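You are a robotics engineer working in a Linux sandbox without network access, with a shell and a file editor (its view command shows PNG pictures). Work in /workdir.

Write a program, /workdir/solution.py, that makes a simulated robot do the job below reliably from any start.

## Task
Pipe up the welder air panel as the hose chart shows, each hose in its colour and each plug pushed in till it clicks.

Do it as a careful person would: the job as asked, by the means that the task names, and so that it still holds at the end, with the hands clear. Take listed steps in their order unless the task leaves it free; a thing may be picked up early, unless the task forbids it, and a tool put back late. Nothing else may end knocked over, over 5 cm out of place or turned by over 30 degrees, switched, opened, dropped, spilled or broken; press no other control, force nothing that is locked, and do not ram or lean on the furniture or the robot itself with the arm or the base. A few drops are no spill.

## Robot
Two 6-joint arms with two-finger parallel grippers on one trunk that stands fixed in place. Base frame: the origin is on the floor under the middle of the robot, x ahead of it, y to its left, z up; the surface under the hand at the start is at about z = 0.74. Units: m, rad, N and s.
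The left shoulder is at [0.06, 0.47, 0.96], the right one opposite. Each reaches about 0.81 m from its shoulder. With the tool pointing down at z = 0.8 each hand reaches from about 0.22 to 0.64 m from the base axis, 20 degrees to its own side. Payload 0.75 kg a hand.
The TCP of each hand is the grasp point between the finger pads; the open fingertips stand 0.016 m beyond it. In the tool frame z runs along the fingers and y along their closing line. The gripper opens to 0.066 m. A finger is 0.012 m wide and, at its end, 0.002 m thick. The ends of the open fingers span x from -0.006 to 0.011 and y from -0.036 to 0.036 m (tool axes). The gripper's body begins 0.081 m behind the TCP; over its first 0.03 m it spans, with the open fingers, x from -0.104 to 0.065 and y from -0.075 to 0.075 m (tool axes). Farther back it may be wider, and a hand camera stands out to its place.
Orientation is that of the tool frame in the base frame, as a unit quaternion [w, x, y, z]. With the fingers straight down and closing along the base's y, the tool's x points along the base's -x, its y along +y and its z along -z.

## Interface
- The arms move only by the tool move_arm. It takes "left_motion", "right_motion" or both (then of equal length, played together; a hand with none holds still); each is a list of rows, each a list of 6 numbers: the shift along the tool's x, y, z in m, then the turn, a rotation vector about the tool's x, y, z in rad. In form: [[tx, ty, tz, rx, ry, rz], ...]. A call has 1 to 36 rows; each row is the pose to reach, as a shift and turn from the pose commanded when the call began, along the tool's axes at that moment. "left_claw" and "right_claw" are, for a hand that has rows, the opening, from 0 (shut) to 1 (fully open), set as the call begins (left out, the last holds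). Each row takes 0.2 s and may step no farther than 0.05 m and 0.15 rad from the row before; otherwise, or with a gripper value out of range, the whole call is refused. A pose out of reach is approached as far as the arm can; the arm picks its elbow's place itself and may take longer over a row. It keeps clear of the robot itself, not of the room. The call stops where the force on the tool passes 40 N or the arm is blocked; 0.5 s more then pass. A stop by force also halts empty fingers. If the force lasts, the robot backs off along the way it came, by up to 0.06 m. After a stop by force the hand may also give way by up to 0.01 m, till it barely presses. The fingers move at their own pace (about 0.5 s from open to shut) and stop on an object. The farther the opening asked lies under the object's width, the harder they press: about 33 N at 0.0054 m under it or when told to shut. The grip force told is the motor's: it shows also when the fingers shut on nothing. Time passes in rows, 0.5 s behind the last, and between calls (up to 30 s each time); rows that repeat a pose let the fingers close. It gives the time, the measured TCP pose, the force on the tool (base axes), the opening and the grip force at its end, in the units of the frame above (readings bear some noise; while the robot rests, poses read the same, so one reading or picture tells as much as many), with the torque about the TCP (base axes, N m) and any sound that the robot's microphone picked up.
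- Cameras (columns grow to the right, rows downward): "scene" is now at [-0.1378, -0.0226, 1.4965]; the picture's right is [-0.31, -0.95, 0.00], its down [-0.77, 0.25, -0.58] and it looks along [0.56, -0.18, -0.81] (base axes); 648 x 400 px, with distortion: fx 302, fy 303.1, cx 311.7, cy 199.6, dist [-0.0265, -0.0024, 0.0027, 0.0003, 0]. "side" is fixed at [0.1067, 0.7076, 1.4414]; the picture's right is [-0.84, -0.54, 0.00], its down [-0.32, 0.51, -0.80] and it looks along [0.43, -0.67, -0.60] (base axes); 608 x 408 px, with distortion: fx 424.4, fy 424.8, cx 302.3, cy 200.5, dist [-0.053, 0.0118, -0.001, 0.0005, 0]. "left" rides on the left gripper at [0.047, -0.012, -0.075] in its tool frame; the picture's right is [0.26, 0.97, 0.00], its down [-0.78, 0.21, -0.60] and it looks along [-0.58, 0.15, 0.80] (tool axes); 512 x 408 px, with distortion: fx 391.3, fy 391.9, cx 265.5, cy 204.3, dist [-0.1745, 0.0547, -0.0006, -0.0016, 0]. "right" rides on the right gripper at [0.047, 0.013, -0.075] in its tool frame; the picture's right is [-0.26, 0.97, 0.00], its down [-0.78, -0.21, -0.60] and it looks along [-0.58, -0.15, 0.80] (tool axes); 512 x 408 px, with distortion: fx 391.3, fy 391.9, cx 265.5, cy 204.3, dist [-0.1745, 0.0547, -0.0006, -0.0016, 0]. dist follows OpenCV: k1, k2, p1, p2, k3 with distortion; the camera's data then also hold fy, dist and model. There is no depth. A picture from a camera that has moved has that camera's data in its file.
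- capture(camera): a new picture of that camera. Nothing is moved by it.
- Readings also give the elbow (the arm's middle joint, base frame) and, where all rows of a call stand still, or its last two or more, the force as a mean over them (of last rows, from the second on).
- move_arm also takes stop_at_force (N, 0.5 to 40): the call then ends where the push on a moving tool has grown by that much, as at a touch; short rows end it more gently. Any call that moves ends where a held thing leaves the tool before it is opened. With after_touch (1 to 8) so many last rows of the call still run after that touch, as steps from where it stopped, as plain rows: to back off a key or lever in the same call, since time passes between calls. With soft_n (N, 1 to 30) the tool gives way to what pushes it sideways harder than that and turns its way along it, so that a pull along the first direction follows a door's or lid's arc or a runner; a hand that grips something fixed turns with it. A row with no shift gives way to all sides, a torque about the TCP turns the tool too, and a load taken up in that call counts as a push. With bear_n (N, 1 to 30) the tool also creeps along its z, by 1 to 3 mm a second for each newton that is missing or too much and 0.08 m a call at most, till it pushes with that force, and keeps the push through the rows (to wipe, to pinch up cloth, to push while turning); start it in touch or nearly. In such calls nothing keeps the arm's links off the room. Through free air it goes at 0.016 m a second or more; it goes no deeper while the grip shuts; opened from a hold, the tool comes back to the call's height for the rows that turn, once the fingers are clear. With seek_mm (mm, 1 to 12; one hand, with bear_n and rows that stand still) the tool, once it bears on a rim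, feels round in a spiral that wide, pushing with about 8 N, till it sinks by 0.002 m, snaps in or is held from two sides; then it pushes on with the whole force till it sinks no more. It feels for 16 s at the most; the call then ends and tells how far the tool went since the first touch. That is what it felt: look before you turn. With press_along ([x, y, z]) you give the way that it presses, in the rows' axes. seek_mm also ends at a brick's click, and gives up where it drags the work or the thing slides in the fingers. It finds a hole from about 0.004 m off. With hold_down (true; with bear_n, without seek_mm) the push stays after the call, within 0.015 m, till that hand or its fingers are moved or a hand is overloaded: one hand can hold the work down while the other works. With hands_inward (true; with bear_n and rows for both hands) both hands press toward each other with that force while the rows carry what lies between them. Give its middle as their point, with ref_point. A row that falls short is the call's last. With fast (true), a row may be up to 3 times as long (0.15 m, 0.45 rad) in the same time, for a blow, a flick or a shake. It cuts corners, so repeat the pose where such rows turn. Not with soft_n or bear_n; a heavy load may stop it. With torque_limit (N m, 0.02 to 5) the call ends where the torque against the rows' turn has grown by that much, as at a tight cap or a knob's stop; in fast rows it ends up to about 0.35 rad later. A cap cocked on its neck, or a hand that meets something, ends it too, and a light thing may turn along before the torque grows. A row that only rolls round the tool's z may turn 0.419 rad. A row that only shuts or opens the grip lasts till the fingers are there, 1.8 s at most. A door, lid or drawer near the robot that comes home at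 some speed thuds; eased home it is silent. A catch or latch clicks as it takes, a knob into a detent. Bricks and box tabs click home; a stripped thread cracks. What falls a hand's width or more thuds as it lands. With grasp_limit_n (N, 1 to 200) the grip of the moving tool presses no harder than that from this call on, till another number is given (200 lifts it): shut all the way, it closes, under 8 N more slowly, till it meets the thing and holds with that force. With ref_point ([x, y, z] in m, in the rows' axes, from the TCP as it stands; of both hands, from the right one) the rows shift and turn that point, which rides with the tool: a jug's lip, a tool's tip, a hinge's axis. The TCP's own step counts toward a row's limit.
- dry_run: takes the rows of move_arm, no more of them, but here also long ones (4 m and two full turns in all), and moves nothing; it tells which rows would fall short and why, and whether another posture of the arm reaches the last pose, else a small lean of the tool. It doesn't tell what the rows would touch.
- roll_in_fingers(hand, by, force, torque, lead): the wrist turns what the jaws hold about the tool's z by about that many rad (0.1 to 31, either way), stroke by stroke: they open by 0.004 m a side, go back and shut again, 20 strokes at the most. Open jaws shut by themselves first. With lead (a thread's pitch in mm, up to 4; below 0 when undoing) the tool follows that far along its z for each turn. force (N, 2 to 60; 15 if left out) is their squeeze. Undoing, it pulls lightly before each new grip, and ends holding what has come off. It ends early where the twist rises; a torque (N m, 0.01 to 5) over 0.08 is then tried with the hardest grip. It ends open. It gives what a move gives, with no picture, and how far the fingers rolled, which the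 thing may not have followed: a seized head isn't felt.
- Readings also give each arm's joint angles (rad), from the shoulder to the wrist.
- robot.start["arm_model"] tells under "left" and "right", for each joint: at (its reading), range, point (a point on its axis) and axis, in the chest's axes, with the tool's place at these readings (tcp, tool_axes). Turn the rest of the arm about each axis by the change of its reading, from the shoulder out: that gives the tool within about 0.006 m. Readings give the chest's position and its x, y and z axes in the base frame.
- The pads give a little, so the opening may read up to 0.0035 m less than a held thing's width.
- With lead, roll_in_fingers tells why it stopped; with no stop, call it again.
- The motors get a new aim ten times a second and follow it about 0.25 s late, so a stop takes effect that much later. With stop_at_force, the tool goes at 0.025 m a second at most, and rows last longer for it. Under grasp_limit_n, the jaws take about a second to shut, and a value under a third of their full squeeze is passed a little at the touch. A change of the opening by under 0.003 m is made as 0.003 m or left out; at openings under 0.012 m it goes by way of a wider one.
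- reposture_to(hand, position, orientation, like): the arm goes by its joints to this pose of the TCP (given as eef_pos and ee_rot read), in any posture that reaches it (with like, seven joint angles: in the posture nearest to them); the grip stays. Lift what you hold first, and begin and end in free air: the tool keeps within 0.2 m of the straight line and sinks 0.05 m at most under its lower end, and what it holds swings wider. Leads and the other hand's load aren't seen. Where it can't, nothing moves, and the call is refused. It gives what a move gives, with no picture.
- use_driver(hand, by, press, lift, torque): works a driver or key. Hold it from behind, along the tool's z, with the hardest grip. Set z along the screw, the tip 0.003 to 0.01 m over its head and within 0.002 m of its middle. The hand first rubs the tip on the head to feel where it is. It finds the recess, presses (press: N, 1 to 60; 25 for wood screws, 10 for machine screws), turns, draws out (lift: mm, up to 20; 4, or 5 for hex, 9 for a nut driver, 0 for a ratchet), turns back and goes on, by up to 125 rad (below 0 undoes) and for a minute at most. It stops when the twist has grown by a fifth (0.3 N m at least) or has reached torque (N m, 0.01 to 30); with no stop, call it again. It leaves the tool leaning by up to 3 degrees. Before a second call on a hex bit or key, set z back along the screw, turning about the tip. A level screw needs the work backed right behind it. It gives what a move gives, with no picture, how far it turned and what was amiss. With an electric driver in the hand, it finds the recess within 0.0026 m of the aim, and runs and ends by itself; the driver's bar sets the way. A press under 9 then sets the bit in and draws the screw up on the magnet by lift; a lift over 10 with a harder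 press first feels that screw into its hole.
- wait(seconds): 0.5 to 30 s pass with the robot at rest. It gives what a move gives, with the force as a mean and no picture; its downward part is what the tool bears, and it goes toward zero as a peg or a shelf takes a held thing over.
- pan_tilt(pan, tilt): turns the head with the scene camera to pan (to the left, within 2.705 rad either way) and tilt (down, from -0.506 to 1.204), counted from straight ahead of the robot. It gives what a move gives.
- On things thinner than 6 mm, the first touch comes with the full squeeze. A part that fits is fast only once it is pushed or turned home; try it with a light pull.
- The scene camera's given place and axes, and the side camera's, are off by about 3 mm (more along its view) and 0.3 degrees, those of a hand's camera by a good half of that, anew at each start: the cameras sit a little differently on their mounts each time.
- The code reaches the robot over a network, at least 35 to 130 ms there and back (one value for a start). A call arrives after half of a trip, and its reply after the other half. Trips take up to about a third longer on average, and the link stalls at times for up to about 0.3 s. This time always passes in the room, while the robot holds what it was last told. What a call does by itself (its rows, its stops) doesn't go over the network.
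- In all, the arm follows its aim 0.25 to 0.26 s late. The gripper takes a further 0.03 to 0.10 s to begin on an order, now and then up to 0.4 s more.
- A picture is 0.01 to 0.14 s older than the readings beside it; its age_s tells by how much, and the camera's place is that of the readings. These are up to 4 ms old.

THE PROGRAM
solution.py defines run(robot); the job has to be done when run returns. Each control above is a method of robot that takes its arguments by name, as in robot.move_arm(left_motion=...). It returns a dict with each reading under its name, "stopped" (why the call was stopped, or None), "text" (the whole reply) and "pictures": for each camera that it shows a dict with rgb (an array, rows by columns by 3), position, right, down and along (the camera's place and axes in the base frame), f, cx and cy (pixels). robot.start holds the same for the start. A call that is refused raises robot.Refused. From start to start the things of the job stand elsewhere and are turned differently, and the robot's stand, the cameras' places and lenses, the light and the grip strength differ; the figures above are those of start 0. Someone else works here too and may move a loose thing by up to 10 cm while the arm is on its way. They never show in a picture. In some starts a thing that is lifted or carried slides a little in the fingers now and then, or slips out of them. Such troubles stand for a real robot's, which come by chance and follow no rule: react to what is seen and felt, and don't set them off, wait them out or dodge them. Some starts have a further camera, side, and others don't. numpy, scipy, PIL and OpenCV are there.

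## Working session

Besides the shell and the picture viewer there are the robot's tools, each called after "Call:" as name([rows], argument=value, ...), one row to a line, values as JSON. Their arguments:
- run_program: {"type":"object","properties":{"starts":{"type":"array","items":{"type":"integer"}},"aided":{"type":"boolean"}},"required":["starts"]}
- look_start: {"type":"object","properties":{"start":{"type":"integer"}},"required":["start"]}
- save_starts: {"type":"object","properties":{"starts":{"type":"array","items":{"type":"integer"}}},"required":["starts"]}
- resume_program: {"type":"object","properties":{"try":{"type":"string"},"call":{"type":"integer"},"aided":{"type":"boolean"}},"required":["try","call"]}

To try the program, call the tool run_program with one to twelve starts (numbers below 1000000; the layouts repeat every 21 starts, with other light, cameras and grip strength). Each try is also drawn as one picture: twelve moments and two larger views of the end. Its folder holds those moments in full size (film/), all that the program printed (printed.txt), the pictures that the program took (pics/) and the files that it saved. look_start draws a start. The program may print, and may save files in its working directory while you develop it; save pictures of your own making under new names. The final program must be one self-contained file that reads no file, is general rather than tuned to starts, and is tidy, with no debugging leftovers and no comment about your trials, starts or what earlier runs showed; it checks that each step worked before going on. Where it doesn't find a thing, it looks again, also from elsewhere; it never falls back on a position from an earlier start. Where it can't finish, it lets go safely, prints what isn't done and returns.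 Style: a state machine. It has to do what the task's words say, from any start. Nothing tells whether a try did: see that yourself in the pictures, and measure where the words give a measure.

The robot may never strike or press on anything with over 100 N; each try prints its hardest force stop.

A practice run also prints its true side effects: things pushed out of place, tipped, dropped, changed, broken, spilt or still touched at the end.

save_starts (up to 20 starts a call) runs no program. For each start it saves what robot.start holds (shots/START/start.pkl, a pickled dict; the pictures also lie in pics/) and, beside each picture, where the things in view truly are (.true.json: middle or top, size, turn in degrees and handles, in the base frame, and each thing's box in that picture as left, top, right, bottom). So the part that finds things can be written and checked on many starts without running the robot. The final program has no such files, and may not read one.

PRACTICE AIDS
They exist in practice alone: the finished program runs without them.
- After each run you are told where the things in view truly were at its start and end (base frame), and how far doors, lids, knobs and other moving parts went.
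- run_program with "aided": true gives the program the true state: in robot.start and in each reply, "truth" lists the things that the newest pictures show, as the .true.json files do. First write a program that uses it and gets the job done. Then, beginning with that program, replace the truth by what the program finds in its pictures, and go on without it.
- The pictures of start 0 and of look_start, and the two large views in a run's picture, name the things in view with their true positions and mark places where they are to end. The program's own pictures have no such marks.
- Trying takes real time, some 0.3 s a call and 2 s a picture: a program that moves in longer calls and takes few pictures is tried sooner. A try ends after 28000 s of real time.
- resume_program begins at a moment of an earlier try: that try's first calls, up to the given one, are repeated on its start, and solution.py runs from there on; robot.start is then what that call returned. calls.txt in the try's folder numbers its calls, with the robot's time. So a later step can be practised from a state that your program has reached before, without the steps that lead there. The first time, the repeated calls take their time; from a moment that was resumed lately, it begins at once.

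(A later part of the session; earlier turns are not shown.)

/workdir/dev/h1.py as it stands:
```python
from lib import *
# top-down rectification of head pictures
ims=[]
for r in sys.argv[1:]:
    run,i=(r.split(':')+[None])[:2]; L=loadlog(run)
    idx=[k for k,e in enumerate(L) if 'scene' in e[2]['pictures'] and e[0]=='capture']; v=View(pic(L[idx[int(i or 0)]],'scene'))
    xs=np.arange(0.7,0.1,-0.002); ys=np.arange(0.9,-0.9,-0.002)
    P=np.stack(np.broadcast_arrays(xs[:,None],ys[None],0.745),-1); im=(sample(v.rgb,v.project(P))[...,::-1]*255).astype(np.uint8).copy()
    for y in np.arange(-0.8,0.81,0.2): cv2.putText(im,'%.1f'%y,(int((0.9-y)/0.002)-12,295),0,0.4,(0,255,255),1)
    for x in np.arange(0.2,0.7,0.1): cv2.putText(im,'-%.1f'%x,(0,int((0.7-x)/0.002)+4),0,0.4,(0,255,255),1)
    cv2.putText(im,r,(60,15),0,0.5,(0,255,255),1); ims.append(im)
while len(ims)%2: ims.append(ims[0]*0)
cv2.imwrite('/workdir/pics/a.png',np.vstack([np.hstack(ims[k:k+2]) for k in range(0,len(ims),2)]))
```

```bash
cd /workdir/dev; for k in 21 24 25 27 28 30; do echo == $k; python tr.py 012_start$k; done; python h1.py 012_start21:-1 012_start24:-1 012_start25:-1 012_start27:-1 012_start28:-1 012_start30:-1
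```

```text
== 21

red2 t=33 #21 l 0.00 c0.2 at [-122 296 7]/21/2 s0.90 leash 109 >[-140 485 8]o0 g4.5
blue13 t=73 #46 r 0.00 c0.0 at [-116 -347 7]/-14/1 s0.90 leash 97 >[-140 -525 8]o0 g5.1
red12 t=103 #64 r 0.00 c0.0 at [-111 -140 7]/-12/0 s0.91 leash 97 >[-140 -405 8]o0 g4.5
blue3 t=136 #84 l 0.00 c1.2 at [-171 224 6]/35/2 s0.91 leash 121 >[-140 365 8]o0 g4.5
green8 t=166 #102 l 0.00 c0.0 at [-86 89 7]/-19/0 s0.86 leash 97 >[-140 -85 8]o0 g1.9
 !t=166 #102 grasp: the fingers closed to 1.9 mm
green8 t=185 #116 l 0.00 c0.0 at [-88 87 7]/-24/-0 s0.87 leash 97 >[-140 -85 8]o0 g1.9
 !t=185 #116 grasp: the fingers closed to 1.9 mm
green8 t=204 #130 l 0.00 c0.0 at [-83 89 7]/-28/0 s0.85 leash 97 >[-140 -85 8]o0 g2.2
 !t=204 #130 grasp: the fingers closed to 2.2 mm
green8 t=229 #147 l 0.00 c0.1 at [-68 107 7]/-18/0 s0.87 leash 103 >[-140 -85 8]o0 g3.2
green8 t=260 #165 r 0.00 c0.0 at [-109 -3 7]/12/1 s0.89 leash 103 >[-140 -165 8]o0 g8.6
 !t=260 #165 grasp: the fingers closed to 8.6 mm
green10 t=288 #182 r 0.00 c0.9 at [-127 -40 7]/-18/0 s0.88 leash 97 >[-140 -115 8]o0 g3.2
yellow7 t=325 #202 l 0.65 c0.5 at [-160 141 7]/43/1 s0.90 >[-120 161 8]o0 g14.7 g15.0 {-1.1,0.1>14.7 f48/17 STOP}
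== 24

red1 t=37 #21 l 0.00 c0.0 at [-73 370 7]/-25/0 s0.86 leash 97 >[-140 395 8]o0 g5.3 <#56   right hand out of reach, approached as far as the arm can: row 6 (row 6: the arm would meet the robot's body; 
 !t=58 #55 find: the hand did not arrive <#76   right hand out of reach, approached as far as the arm can: row 5 (row 5: the arm would meet the robot's body; short by 0.012 m and 0.035 rad)>
 !t=92 #75 find: the hand did not arrive
red12 t=138 #81 r 0.00 c0.0 at [-173 -1 8]/1/1 s0.92 leash 97 >[-140 -485 8]o0 g4.6
blue0 t=173 #101 l 0.00 c0.0 at [-101 214 7]/-18/0 s0.90 leash 97 >[-140 525 8]o0 g5.3
 !t=195 #137 find: the plug was not found x4
== 25

red1 t=36 #21 l 0.00 c0.0 at [-96 383 7]/2/1 s0.92 leash 97 >[-140 395 8]o0 g5.0
red15 t=82 #52 r 0.00 c0.0 at [-118 -101 7]/3/1 s0.91 leash 103 >[-140 -485 8]o0 g4.8
green8 t=114 #71 l 0.00 c1.4 at [-77 163 7]/-1/0 s0.90 leash 121 >[-140 -165 8]o0 g0.0
 !t=114 #71 grasp: the fingers closed to 0.0 mm
green8 t=130 #83 l 0.00 c0.8 at [-72 159 7]/-12/0 s0.92 leash 121 >[-140 -165 8]o0 g4.6
yellow4 t=159 #102 l 0.00 c2.0 at [-147 165 7]/-10/-0 s0.91 leash 79 >[-140 75 8]o0 g0.0
 !t=159 #102 grasp: the fingers closed to 0.0 mm
yellow7 t=176 #115 l 0.00 c0.0 at [-157 129 8]/-5/-1 s0.90 leash 97 >[-140 125 8]o0 g4.5
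blue0 t=205 #134 l 0.55 r0.06 c4.0 at [-113 271 7]/8/1 s0.91 >[-110 221 8]o0 g14.7 g14.6 {-0.3,0.7>28.6 f48/14 STOP}
 !t=226 #149 push: the plug gives way in the fingers [0 blue -1.9 s0.83] [0 blue -1.9 s0.82] [0 blue -1.2 s0.85]
blue0 t=253 #173 l 0.35 c3.1 at [-13 351 49]/1/1 s0.85 g14.6 {?,?>16.9 f32/11!}
blue3 t=274 #189 l 0.75 r-0.06 c3.8 at [-52 213 7]/-39/-0 s0.84 g14.6 {0.1,-0.3>17.0 f32/13!}
yellow7 t=314 #219 l 0.65 c0.5 at [-140 65 8]/-5/0 s0.89 >[-30 91 8]o0 g14.6 {0.2,-0.4>15.4 f32/13!}
== 27

red2 t=38 #23 l 0.00 c0.0 at [-166 326 7]/-18/0 s0.88 leash 97 >[-140 445 8]o0 g4.6
blue14 t=70 #42 r 0.00 c0.0 at [-58 -433 7]/-25/0 s0.92 leash 97 >[-140 -435 8]o0 g4.8
red12 t=101 #61 r 0.00 c0.7 at [-108 -125 7]/-17/1 s0.93 leash 85 >[-140 -365 8]o0 g4.6
green10 t=133 #80 r 0.00 c0.9 at [-134 51 7]/-11/0 s0.86 leash 103 >[-140 -165 8]o0 g4.6
blue0 t=166 #99 l 0.55 c0.5 at [-114 252 7]/-1/0 s0.90 >[-121 211 8]o0 g14.6 {0.5,-0.6>14.5 f24/14!}
blue3 t=198 #128 l 0.55 r0.12 k0.2 o32 c5.4 at [-54 253 7]/-33/-0 s0.88 g14.9 {0.1,-0.2>16.4 f41/16!}
yellow4 t=234 #160 l 0.55 k0.2 o32 c1.6 at [-43 154 8]/-1/0 s0.91 >[-30 111 8]o0 g14.9 {-1.1,0.7>15.2 f32/15!}
yellow7 t=267 #190 l 0.75 k0.2 o32 c4.8 at [-27 95 8]/-17/0 s0.85 g14.6 {0.0,0.9>15.0 f24/15!}
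== 28

red2 t=35 #21 l 0.00 c0.0 at [-75 307 6]/-24/-0 s0.89 leash 97 >[-140 445 8]o0 g5.3
red12 t=79 #43 r 0.00 c0.0 at [-143 -122 8]/1/0 s0.91 leash 97 >[-140 -485 8]o0 g4.9
yellow9 t=113 #64 r 0.00 c0.0 at [-110 -219 8]/10/1 s0.88 leash 97 >[-140 -285 8]o0 g5.3
green10 t=141 #83 r 0.25 c2.6 at [-123 30 8]/6/1 s0.91 leash 103 >[-140 -115 8]o0 g5.3
yellow7 t=174 #102 l 0.55 c0.0 at [-38 99 8]/2/1 s0.89 >[-110 151 8]o0 g14.7 {-0.6,-0.9>16.8 f32/15!}
yellow4 t=206 #133 l 0.75 c1.2 at [-46 115 8]/27/0 s0.88 g14.7 {-0.4,-0.1>16.3 f32/14!}
black5 t=239 #162 l 0.55 r0.06 c0.5 at [-72 -33 7]/1/1 s0.84 >[-120 -23 8]o0 g15.0 {-0.9,0.5>17.8 f32/13!}
black6 t=294 #206 l 0.75 o21 c8.1 at [-26 41 7]/-17/1 s0.65 g14.3
 !t=300 #214 carry: the plug sits badly in the fingers
 SET_DOWN black6 t=302 #214
black6 t=315 #221 l 0.65 r0.12 c5.6 at [-34 39 7]/-22/0 s0.63 g14.7 {-0.8,-0.1>18.4 f41/16! STOP}
== 30

red2 t=39 #23 l 0.00 c0.0 at [-179 331 6]/-18/0 s0.89 leash 97 >[-140 445 8]o0 g5.3
red12 t=76 #45 r 0.00 c0.0 at [-111 -117 7]/20/2 s0.94 leash 97 >[-140 -525 8]o0 g5.3
blue3 t=119 #66 l 0.00 c0.0 at [-126 204 7]/3/1 s0.90 leash 97 >[-140 325 8]o0 g4.8
green8 t=155 #86 r 0.25 k0.4 c6.6 at [-112 80 8]/-13/6 s0.87 leash 109 >[-140 -165 8]o0 g3.4
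yellow7 t=190 #106 r 0.55 c0.3 at [-76 135 7]/24/1 s0.91 >[-120 161 8]o0 g14.6 {0.5,-0.5>16.5 f32/16!}
yellow4 t=231 #139 l 0.55 r-0.12 k-0.2 o32 c3.0 at [-86 155 7]/49/1 s0.91 g15.0 {-1.7,0.3>15.7 f32/16! STOP}
black5 t=280 #177 r 0.65 c4.9 at [-115 -27 7]/-34/0 s0.69 >[-120 -23 8]o0 g14.6 {1.3,0.4>16.4 f41/18!}
black6 t=316 #208 r 0.55 r0.12 k0.2 o32 c6.0 at [-64 -16 7]/-42/-0 s0.75 g15.0 {0.1,0.8>16.4 f32/18!}
```

View /workdir/pics/a.png

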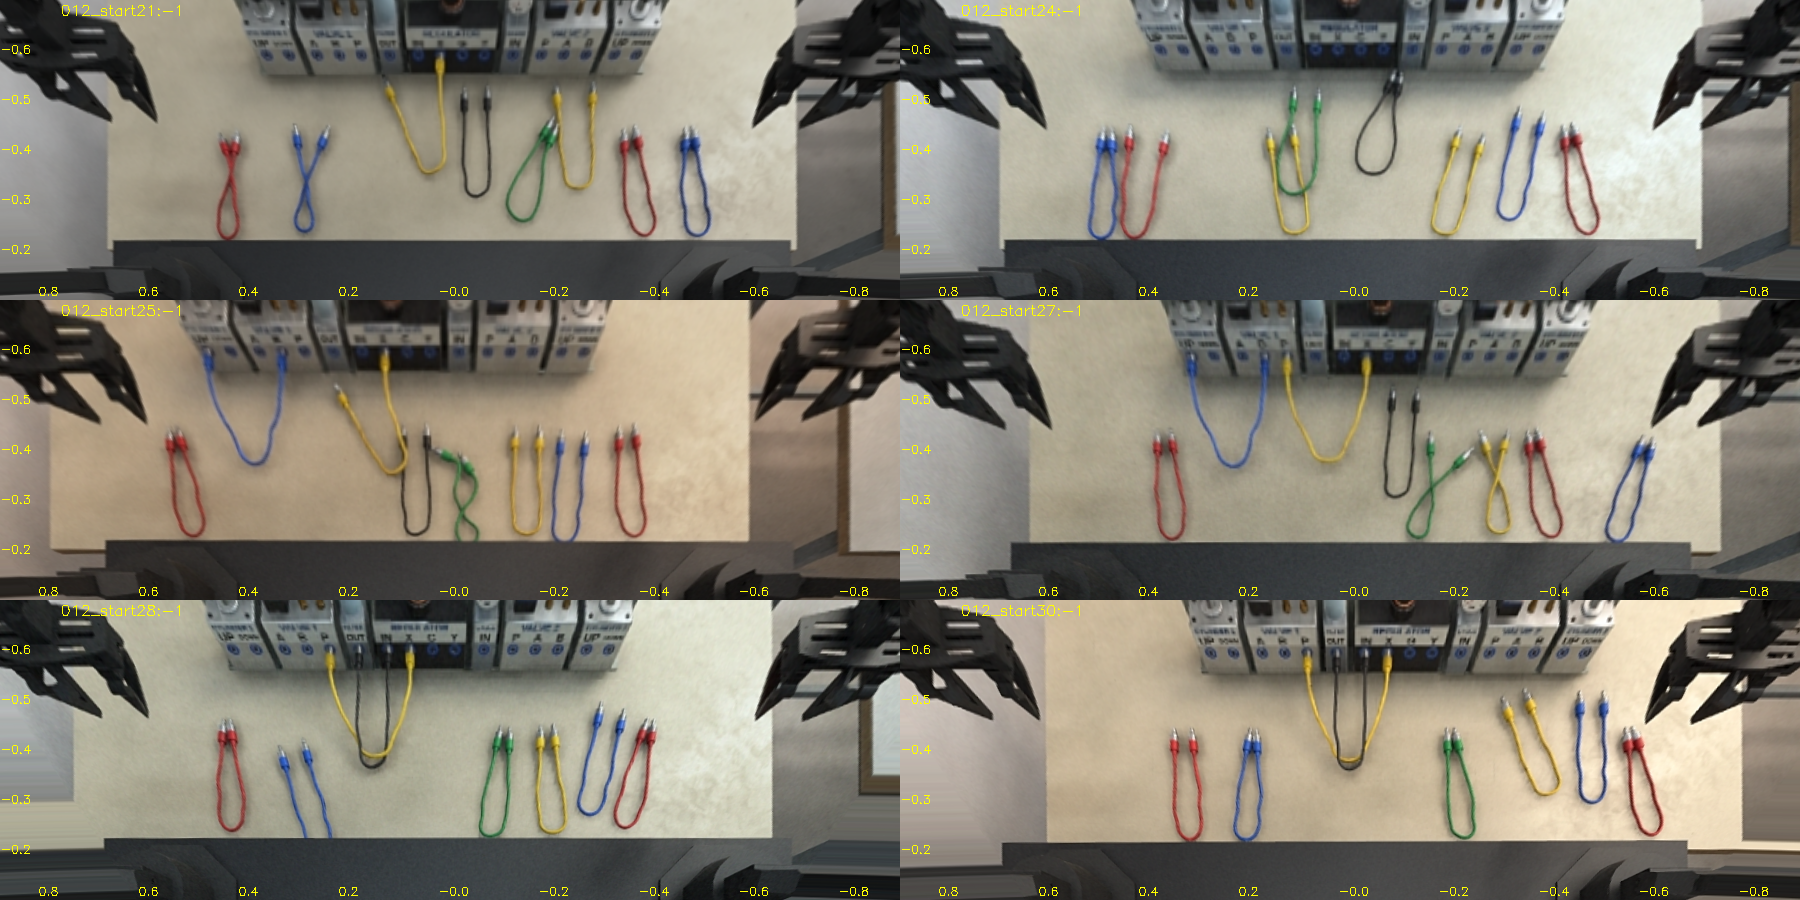

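```bash
cd /workdir; ls; wc -l src/*; cat build.sh; cat src/e_job.py
```

```text
build.sh
dev
pics
runs
shots
solution.py
src
src_008
src_010
start0
  240 src/a_base.py
   96 src/b_panel.py
  306 src/b_plug.py
   57 src/b_sheet.py
  317 src/c_arm.py
  428 src/d_plan.py
  468 src/e_job.py
 1912 total
#!/bin/bash
# usage: build.sh LIMIT [extra files]   (dev build)   |   build.sh final
cd /workdir
if [ "$1" = final ]; then cat src/[a-z]_*.py > solution.py; exit; fi
L=$1; shift
python - "$L" "$@" <<'P'
import sys,glob
s=''.join(open(f).read() for f in sorted(glob.glob('src/[a-z]_*.py')))
if 'def read_chart' not in s: s+=open('dev/stub.py').read()
s+=open('dev/tail.py').read().replace('LIMIT_PLACEHOLDER',sys.argv[1]).replace('EXTRA_PLACEHOLDER',''.join(open(f).read() for f in sys.argv[2:]))
open('solution.py','w').write(s); compile(s,'s','exec')
P
# ---------------------------------------------------------------- the job

class State(enum.Enum):
    READ = enum.auto()
    SURVEY = enum.auto()
    CHOOSE = enum.auto()
    FIND = enum.auto()
    APPROACH = enum.auto()
    GRASP = enum.auto()
    CARRY = enum.auto()
    ALIGN = enum.auto()
    INSERT = enum.auto()
    PUSH = enum.auto()
    RELEASE = enum.auto()
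    RELAY = enum.auto()
    SET_DOWN = enum.auto()
    RECOVER = enum.auto()
    INSPECT = enum.auto()
    FINISH = enum.auto()
    DONE = enum.auto()


class Job:
    """The state machine: each state is a method that gives the next state."""

    MOST_TROUBLES = 60
    # Where the tip is aimed, as (left, up) from the hole's middle, after so many misses.
    AIMS = MM * np.array([[0, 0], [0, 0], [0, 1.2], [0, -1.2]])
    # The forces of the pushes on a plug's latch, before and after the fingers have taken a new hold.
    PUSHES = ((24, 32, 41), (27, 37, 48))
    # Where a plug is sought, as (ahead, left) of where it was thought to be.
    SEARCH = ((0, 0), (-0.03, 0.05), (-0.03, -0.05), (-0.13, 0), (-0.11, 0.14), (-0.11, -0.14),
              (0.02, 0.16), (0.02, -0.16), (-0.21, 0.08), (-0.21, -0.08))

    def __init__(self, robot):
        self.robot = robot
        self.arms = [Arm(robot, hand) for hand in HANDS]
        self.calibration = self.arm = self.end = self.step = self.plan = self.lead = None
        self.ends, self.views, self.roll, self.misses = [], [], 0.0, 0
        self.chance = np.random.default_rng(0)

    def run(self):
        state, troubles = State.READ, 0
        while state is not State.DONE:
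            try:
                state = getattr(self, state.name.lower())()
            except (Trouble, self.robot.Refused) as trouble:
                print(f"{state.name.lower()}, {self.end or 'panel'}: {trouble}")
                troubles += 1
                if state is State.FINISH:
                    state = State.DONE
                elif state is State.READ or troubles > self.MOST_TROUBLES:
                    state = State.FINISH
                else:
                    state = State.CHOOSE if state is State.RECOVER else State.RECOVER

    # ---- what is known

    @property
    def panel(self):
        return self.calibration.panel

    @property
    def carried(self):
        return self.arm.held.moved(self.arm.tool)

    def seated_plugs(self):
        return [self.panel.seated(end.colour, end.port) for end in self.ends if end.seated]

    def obstacles(self):
        """The panel and the plugs that the hand has to keep clear of while it works on the present end."""
        rows = [panel_balls(self.panel)] + [plug_balls(plug, True) for plug in self.seated_plugs()]
        return np.vstack(rows + [plug_balls(end.plug, False) for end in self.ends
                                 if not (end.seated or end.lost or end is self.end)])

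    def others(self):
        """One end of each hose but the present one."""
        return [end for end in self.ends if end.port < end.partner.port and self.end not in (end, end.partner)]

    def strands(self):
        """The hoses of other colours around the present plug, as obstacles; those in a port may run high."""
        plug, heights = self.end.plug, {}
        middle = plug.at(-0.04)[None]
        for end in self.others():
            if end.colour != plug.colour and closeness(middle, [course(end.plug, end.partner.plug)], 0.15)[0]:
                heights[end.colour] = np.inf if end.seated or end.partner.seated else 0.018
        return balls(find_strands(self.views, self.panel, plug.seam, heights), 0.0, 0.2)

    def look(self):
        self.views = self.views[-7:] + [self.arm.look(self.seated_plugs())]
        return self.views[-1]

    def note(self, view, colours=COLOURS):
        """Matches the plugs in a picture to the ends that are not yet seated."""
        panel = self.panel
        for colour in colours:
            ends = []
            for end in (end for end in self.ends if end.colour == colour and not end.seated):
                plug = find_in_port(view, colour, panel, end.port) if end.tried else None
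                if plug is None:
                    ends.append(end)
                else:
                    end.see(plug, view)
                    end.seated = end.pushes > 1 and panel.depth(plug, end.port) > SEATED_DEPTH - 1.8 * MM
            plugs = find_plugs(view, colour, panel, [end.plug for end in ends if end.fresh]) if ends else []
            if plugs:
                gains = np.array([[plug.score - 0.45 - np.sum((plug.seam - end.plug.seam) ** 2) / (0.6 if end.lost else 0.06)
                                   for end in ends] for plug in plugs]).clip(0)
                for row, column in zip(*linear_sum_assignment(gains, maximize=True)):
                    if gains[row, column] > 0:
                        ends[column].see(plugs[row], view)

    def tip_error(self):
        """Where the held plug's tip is from its port, as (inward, left, up)."""
        panel = self.panel
        return panel.local(self.carried.at(TIP)) - panel.local(panel.ports[self.end.port])

    def glide(self, depth):
        """Where the tip should be from its port at this depth.

        It comes in on a slope, from above and from the robot's middle, so that no joint has to turn back.
        """
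        slope = 0.22 * max(-depth - 3 * MM, 0)
        return np.append(depth, self.AIMS[self.misses] + [-self.arm.side * slope, slope])

    def glide_pose(self, depth):
        tool = port_pose(self.panel, self.end.port, self.arm.held, 0, self.roll)
        return shifted(tool, self.panel.frame[:3, :3] @ self.glide(depth))

    def drawn_back(self):
        """The tool's pose with the held plug just off the bench and clear of the plugs in the ports."""
        tip = self.carried.at(TIP)
        back = max(self.panel.local(tip)[0] + 0.045, 0)
        return shifted(self.arm.tool, max(REST_Z + 5 * MM - tip[2], 0) * UP - back * self.panel.inward)

    def check_hold(self):
        """Looks at the held plug and its port, and makes sure that the plug still sits well in the fingers."""
        if abs(self.arm.gap - GRIP_GAP) > 2 * MM:
            raise Trouble("the plug has slipped from the fingers")
        self.look()
        held, leniency = self.arm.held, self.end.setbacks / PATIENCE
        along, _, rise = (held.at(GRIP_STATION) - GRIP) @ held.axes()
        pitch = np.arctan2(held.axis[2], -held.axis[0]) - self.plan.tilt
        if held.score < 0.58 - 0.2 * leniency or rise < -3 * MM * (1 + leniency) or abs(along) > 10 * MM or abs(pitch) > 0.3:
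            raise Trouble("the plug sits badly in the fingers")

    # ---- moves

    def reach(self, goal, branch=1, opening=None):
        """Takes the empty hand to a pose high over the hoses."""
        if self.arm.astray:
            self.arm.jump(self.arm.joints)
        if self.arm.branch != branch:
            self.arm.jump(self.arm.solve(goal, branch))
        self.arm.travel([goal], opening=opening)

    def use(self, arm):
        """Makes this the working arm, with the other one out of its way."""
        if self.arm not in (None, arm):
            self.reach(park_pose(self.arm))
        self.arm = arm

    def overlook(self, point, distance, arms, yaw=0.0):
        """Brings the camera of one of these arms over a point; tells whether one gets there."""
        options = [(*view_pose(arm, point, distance, yaw), arm) for arm in arms]
        cost, goal, arm = min(options, key=lambda option: option[0] + 3 * (option[2] is not self.arm))
        if cost < np.inf:
            self.use(arm)
            self.reach(goal, opening=FULL_OPENING)
        return cost < np.inf

    def creep(self, depth):
        """Takes the held plug's tip a short step along its glide, making up for most of its error."""
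        error = self.tip_error()
        shift = self.panel.frame[:3, :3] @ (self.glide(depth) - error + 0.25 * (error - self.glide(error[0])))
        if self.arm.slide(shifted(self.arm.tool, shift), self.arm.lead)["stopped"]:
            raise Trouble("the plug was stopped on its way to the port")

    def press(self, origin, depth, force, pulse=False):
        """Aims the held plug this far along the port's axis from origin, and with this force beyond that."""
        arm, inward = self.arm, self.panel.inward
        arm.slide(shifted(origin, depth * inward), self.lead + arm.give(force * inward, arm.held.at(TIP)), pulse)
        if not arm.clicked and self.tip_error()[0] > SEATED_DEPTH + 7 * MM:
            raise Trouble("the plug gives way in the fingers")

    def mouth_pose(self):
        """The tool's pose, as it is turned now, with the held plug's tip in the port's mouth."""
        return shifted(self.arm.tool, self.panel.frame[:3, :3] @ (self.glide(0) - self.tip_error()))

    def let_go(self):
        """Opens the fingers, and draws the hand out along them and up. A plug that has clicked is seated."""
        arm, end = self.arm, self.end
        arm.grip(max(GRIP_OPENING - 3 * MM, arm.gap + 4 * MM))
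        if arm.clicked and arm.held is not None:
            end.seated, end.plug = True, self.panel.seated(end.colour, end.port)
        arm.held = None
        if arm.astray:
            arm.jump(arm.joints)
        clear = backed(arm.tool, np.clip((CARRY_Z - arm.tool[2, 3]) / -arm.tool[2, 2], 0.01, 0.08))
        arm.travel([clear, raised(arm, clear, max(0.88, clear[2, 3]), arm.branch)], step=0.022)

    # ---- states

    def read(self):
        """Finds the panel and reads the chart with the head's camera."""
        for arm in self.arms:
            arm.jump(arm.solve(park_pose(arm), 1))
        for pan, tilt in ((0.0, 0.78), (-0.1, 0.68), (0.1, 0.6), (0.0, 0.86)):
            self.robot.pan_tilt(pan=pan, tilt=tilt)
            view = View(self.robot.capture(camera="scene")["pictures"]["scene"])
            panel = find_panel(view)
            chart = None if panel is None else read_chart(view, Panel(*panel))
            if chart:
                break
        else:
            raise Trouble("the panel or its chart was not found")
        self.calibration = Calibration(panel)
        for arm in self.arms:
            arm.calibration = self.calibration
        for colour, ports in chart:
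            first, second = (End(colour, port, self.panel) for port in ports)
            first.partner, second.partner = second, first
            self.ends += [first, second]
        return State.SURVEY

    def survey(self):
        """Looks over the hoses and the ports with both hands."""
        for arm, sideways in itertools.product(self.arms[::-1], (0.36, 0.2, 0.05)):
            if self.overlook(place(self.panel.frame, (-0.12, arm.side * sideways, -PORT_HEIGHT)), 0.3, [arm]):
                self.note(self.look())
        return State.CHOOSE

    def choose(self):
        """Picks the next end: that of a hose that is begun, else the first of the best plan."""
        ends = [end for end in self.ends if end.waiting]
        begun = [end for end in ends if not end.partner.waiting or self.panel.depth(end.plug, end.port) > 0]
        self.end = self.step = None
        if not ends:
            return State.INSPECT
        if begun:
            self.end = min(begun, key=lambda end: not end.tried)
        else:
            self.step = Planner(self.ends, self.panel, self.arms).next_step()
            self.end = end = self.step.end
            if self.step.port == end.partner.port:
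                end.port, end.partner.port = end.partner.port, end.port
        return State.APPROACH if self.end.fresh and self.end.looks else State.FIND

    def find(self):
        """Looks for the plug where it is thought to be, then farther and farther around, until it is seen well."""
        end, spot = self.end, self.end.plug.at(-0.04)
        end.fresh = False
        for count, shift in enumerate(self.SEARCH):
            yaw = (0, 0.5, -0.5)[end.looks % 3] + self.chance.uniform(-0.2, 0.2) * bool(end.snags)
            point = spot + np.append(shift, 0)
            point -= max(self.panel.local(point)[0] + 0.03, 0) * self.panel.inward
            end.lost, end.looks = end.lost or count > 2, end.looks + 1
            if self.overlook(point, 0.27, self.arms, yaw):
                self.note(self.look())
            if end.seated or end.fresh and end.plug.score > 0.68 - 0.08 * count:
                return State.CHOOSE
        raise Trouble("the plug was not found")

    def approach(self):
        """Plans the grasp, brings the hand close and measures the plug from there.

        The hose is taken instead to lay it elsewhere: by plan, or because its second plug is hard to take.
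        """
        end, obstacles = self.end, np.vstack([self.obstacles(), self.strands()])
        relaying, grasps = self.step is not None and self.step.port is None, []
        if not relaying:
            grasps += plan_grasps(self.arms, end.plug, self.panel, end.port, obstacles)
        if relaying or end.partner.seated and self.panel.depth(end.plug, end.port) < 0:
            strand, length = trace_hose(end.view, end.plug, 0.1), RELAY_LEASH if relaying else 0.03
            grasps += plan_leashes([self.step.arm] if relaying else self.arms, end.plug, strand, length, obstacles)
        reluctance = -4 if end.snags > 1 else 12 + 4 * end.relays
        costs = [grasp.cost + (grasp.arm is not self.arm) + reluctance * (grasp.leash > 0) for grasp in grasps]
        plan = grasps[np.argmin(costs + min(end.snags, 4) * self.chance.random(len(grasps)))]
        if end.looks < 2 and (plan.cost > 9 or plan.leash and not relaying):
            return State.FIND
        if plan.cost == np.inf or self.step is not None and plan.cost > 15 + 3 * end.setbacks:
            raise Trouble("there is no room for the fingers")

        self.use(plan.arm)
        arm, near = plan.arm, backed(plan.pose(), 0.04)
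        high = raised(arm, backed(near, 0.03), near[2, 3] + 0.075, plan.branch)
        if arm.astray or arm.branch != plan.branch or np.linalg.norm((arm.tool - near)[:2, 3]) > 0.15:
            self.reach(raised(arm, high, high[2, 3] + 0.03, plan.branch), plan.branch)
        arm.travel([high, backed(near, 0.02), near], opening=plan.opening + 12 * MM)
        before = end.plug
        self.note(self.look(), [end.colour])
        if end.seated:
            return State.RELEASE
        if np.linalg.norm(end.plug.seam - before.seam) > 8 * MM or end.plug.axis @ before.axis < 0.97:
            raise Trouble("the plug is not where it was")
        self.plan = plan if plan.leash else plan._replace(target=end.plug)
        return State.GRASP

    def grasp(self):
        """Goes down along the fingers and closes them on the plug's sleeve, or on its hose."""
        arm, plan, goal = self.arm, self.plan, self.plan.pose()
        self.views, arm.clicked = [], False
        for end in self.ends:
            end.fresh, end.looks = False, 0
        arm.travel([backed(goal, 0.025), backed(goal, 0.015)], step=0.016, opening=plan.opening)
        arm.feel([backed(goal, back * MM) for back in (8, 4, 1.5, -0.5) + (-2.5, -4) * plan.on_bench])
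        arm.grip(0)
        if not (2.5 * MM < arm.gap < 7.5 * MM if plan.leash else abs(arm.gap - GRIP_GAP) < 0.8 * MM):
            raise Trouble(f"the fingers closed to {arm.gap / MM:.1f} mm")
        held = plan.target.moved(np.linalg.inv(goal if plan.on_bench else arm.tool))
        axis = unit(held.axis * [1, 0, 1])
        arm.held = Plug(held.colour, held.at(GRIP_STATION) * [1, 0, 1] + (plan.leash - GRIP_STATION) * axis, axis)
        self.roll, self.misses = plan.roll, 0
        if plan.leash:
            return State.SET_DOWN if self.step is None else State.RELAY
        depth = self.panel.depth(plan.target, self.end.port)
        if depth > 6 * MM and self.end.setbacks % 2:
            arm.move([shifted(arm.tool, 1.5 * MM * self.panel.inward)])
            return State.INSERT
        return State.ALIGN if depth > 0 else State.CARRY

    def carry(self):
        """Draws the plug clear, lifts it over the hoses and brings it in front of its port."""
        arm, end, panel = self.arm, self.end, self.panel
        cost, self.roll = plan_insertion(arm, arm.branch, arm.held, panel, end.port, self.obstacles())
        if cost > 12 + 3 * end.setbacks:
            return State.SET_DOWN
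        clear, ready = self.drawn_back(), self.glide_pose(-0.028)
        over = shifted(ready, (CARRY_Z - panel.middle[2]) * UP - 0.012 * panel.inward)
        if self.step is not None:
            end.partner.plug = self.step.landing
        arm.travel([clear, shifted(clear, (CARRY_Z - place(clear, arm.held.seam)[2]) * UP), over, ready], step=0.024)
        self.check_hold()
        return State.ALIGN

    def align(self):
        """Runs the plug's tip up to the hole, steered by a picture that shows both."""
        self.arm.travel([self.glide_pose(-0.032), self.glide_pose(-0.018)], step=0.012)
        for depth in (-13, -9):
            self.creep(depth * MM)
        self.check_hold()
        for depth in (-6, -3.5, -1):
            self.creep(depth * MM)
        return State.INSERT

    def insert(self):
        """Feels the tip into the hole, in short steps and with little force."""
        self.end.tried, self.lead = True, self.arm.lead
        origin, depth, force = self.mouth_pose(), self.tip_error()[0], 0
        while depth < 6.5 * MM and force <= (6 if depth < 3 * MM else 12):
            self.press(origin, depth + 3 * MM, force)
            before, depth = depth, self.tip_error()[0]
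            force += 3 * (depth - before < 2 * MM)
        if depth > 4.5 * MM:
            return State.RELEASE if self.arm.clicked else State.PUSH
        if self.misses + 1 == len(self.AIMS):
            raise Trouble("the plug did not find its hole")
        self.misses += 1
        self.arm.move([self.arm.tool])
        return State.ALIGN

    def push(self):
        """Pushes the plug home, harder each time, until it clicks.

        A new hold frees a plug that binds; one that still gives no click is looked at afresh.
        """
        arm, end = self.arm, self.end
        origin, depth = self.mouth_pose(), SEATED_DEPTH - 2 * MM
        for forces in self.PUSHES:
            if forces is not self.PUSHES[0]:
                arm.move([arm.tool])
                arm.grip(TIGHT_OPENING)
                arm.grip(0)
                origin, depth, self.lead = arm.tool, 2 * MM, arm.lead
            for force in forces:
                self.press(origin, depth, force, pulse=True)
                if arm.clicked:
                    return State.RELEASE
        end.plug, end.pushes = self.panel.seated(end.colour, end.port), end.pushes + 1
        end.set_back()
        return State.RELEASE

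    def release(self):
        """Stops pushing and lets go."""
        self.arm.move([self.arm.tool])
        self.let_go()
        return State.CHOOSE

    def relay(self):
        """Lifts the hose clear of the bench and lays it down in its new lane."""
        arm, end, step = self.arm, self.end, self.step
        path = relay_path(arm, arm.held, self.panel, step.goal, step.landing)
        end.relays = end.partner.relays = end.relays + 1
        end.snags = end.partner.snags = 0
        arm.travel(path[:3], step=0.025)
        end.plug, end.partner.plug = step.goal, step.landing
        arm.move(path[3:], step=0.02)
        self.let_go()
        self.step = None
        return State.FIND

    def set_down(self):
        """Lays the held plug on the bench: on a free place if its hose is begun, else where it came from."""
        arm, end, panel, leash = self.arm, self.end, self.panel, self.plan.leash
        end.set_back()
        end.plug = self.plan.target
        if end.partner.seated or not self.plan.on_bench:
            courses = [course(other.plug, other.partner.plug) for other in self.others()]
            end.plug = plan_rest(arm, end, panel, self.arms, courses, self.obstacles(), self.chance)
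        clear = self.drawn_back()
        if leash:
            end.relays, end.snags = end.relays + 1, 0
            back = np.clip(arm.tool[0, 3] - 0.28, 0, leash + 0.03)
            clear = shifted(arm.tool, back * (0.4 * UP - self.plan.target.axis))
        goal = holding(arm.held, end.plug, 3 * MM)
        overhead = [shifted(tool, max(CARRY_Z + leash / 3 - tool[2, 3], 0) * UP) for tool in (clear, goal)]
        arm.move([clear, *overhead, goal], step=0.02)
        self.let_go()
        return State.CHOOSE

    def recover(self):
        """After a setback: lays down what is still held, unless it sticks in its port, and clears the hand."""
        arm, end = self.arm, self.end
        if arm.held is not None and not arm.clicked:
            end.plug = self.carried
            if arm.gap > 2 * MM and not 4.5 * MM < self.panel.depth(end.plug, end.port) < SEATED_DEPTH + 8 * MM:
                with contextlib.suppress(Trouble, self.robot.Refused):
                    return self.set_down()
        if end is not None:
            end.set_back()
            end.fresh = False
        if arm.held is not None or arm.tool[2, 3] < 0.86:
            self.let_go()
        return State.CHOOSE

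    def inspect(self):
        """Looks along the ports; where one is empty or its plug is not home, that end is taken up again."""
        for ports in np.split(np.arange(len(self.panel.ports)), 4)[::self.arm.side]:
            doubts = [end for end in self.ends if end.seated and end.port in ports]
            for yaw in (0, 0.3, -0.3):
                if doubts and self.overlook(np.mean([end.plug.seam for end in doubts], axis=0), 0.22, self.arms, yaw):
                    view = self.look()
                    view.open = view.bare
                    plugs = [find_in_port(view, end.colour, self.panel, end.port) for end in doubts]
                    doubts = [end for end, plug in zip(doubts, plugs)
                              if plug is None or self.panel.depth(plug, end.port) < SEATED_DEPTH - 2.6 * MM]
            for end in doubts:
                end.seated = end.fresh = False
                end.set_back()
        self.views = []
        return State.CHOOSE if any(end.waiting for end in self.ends) else State.FINISH

    def finish(self):
        """Tells what is left undone, and parks the hand."""
        for end in self.ends:
            if not end.seated:
                print(f"Not done: the {end} is not plugged in.")
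        if not self.ends:
            print("Not done: no hose is plugged in.")
        if self.arm is not None:
            if self.arm.tool[2, 3] < 0.86 or self.arm.held is not None:
                self.let_go()
            self.reach(park_pose(self.arm), opening=FULL_OPENING)
        return State.DONE


def run(robot):
    Job(robot).run()
```

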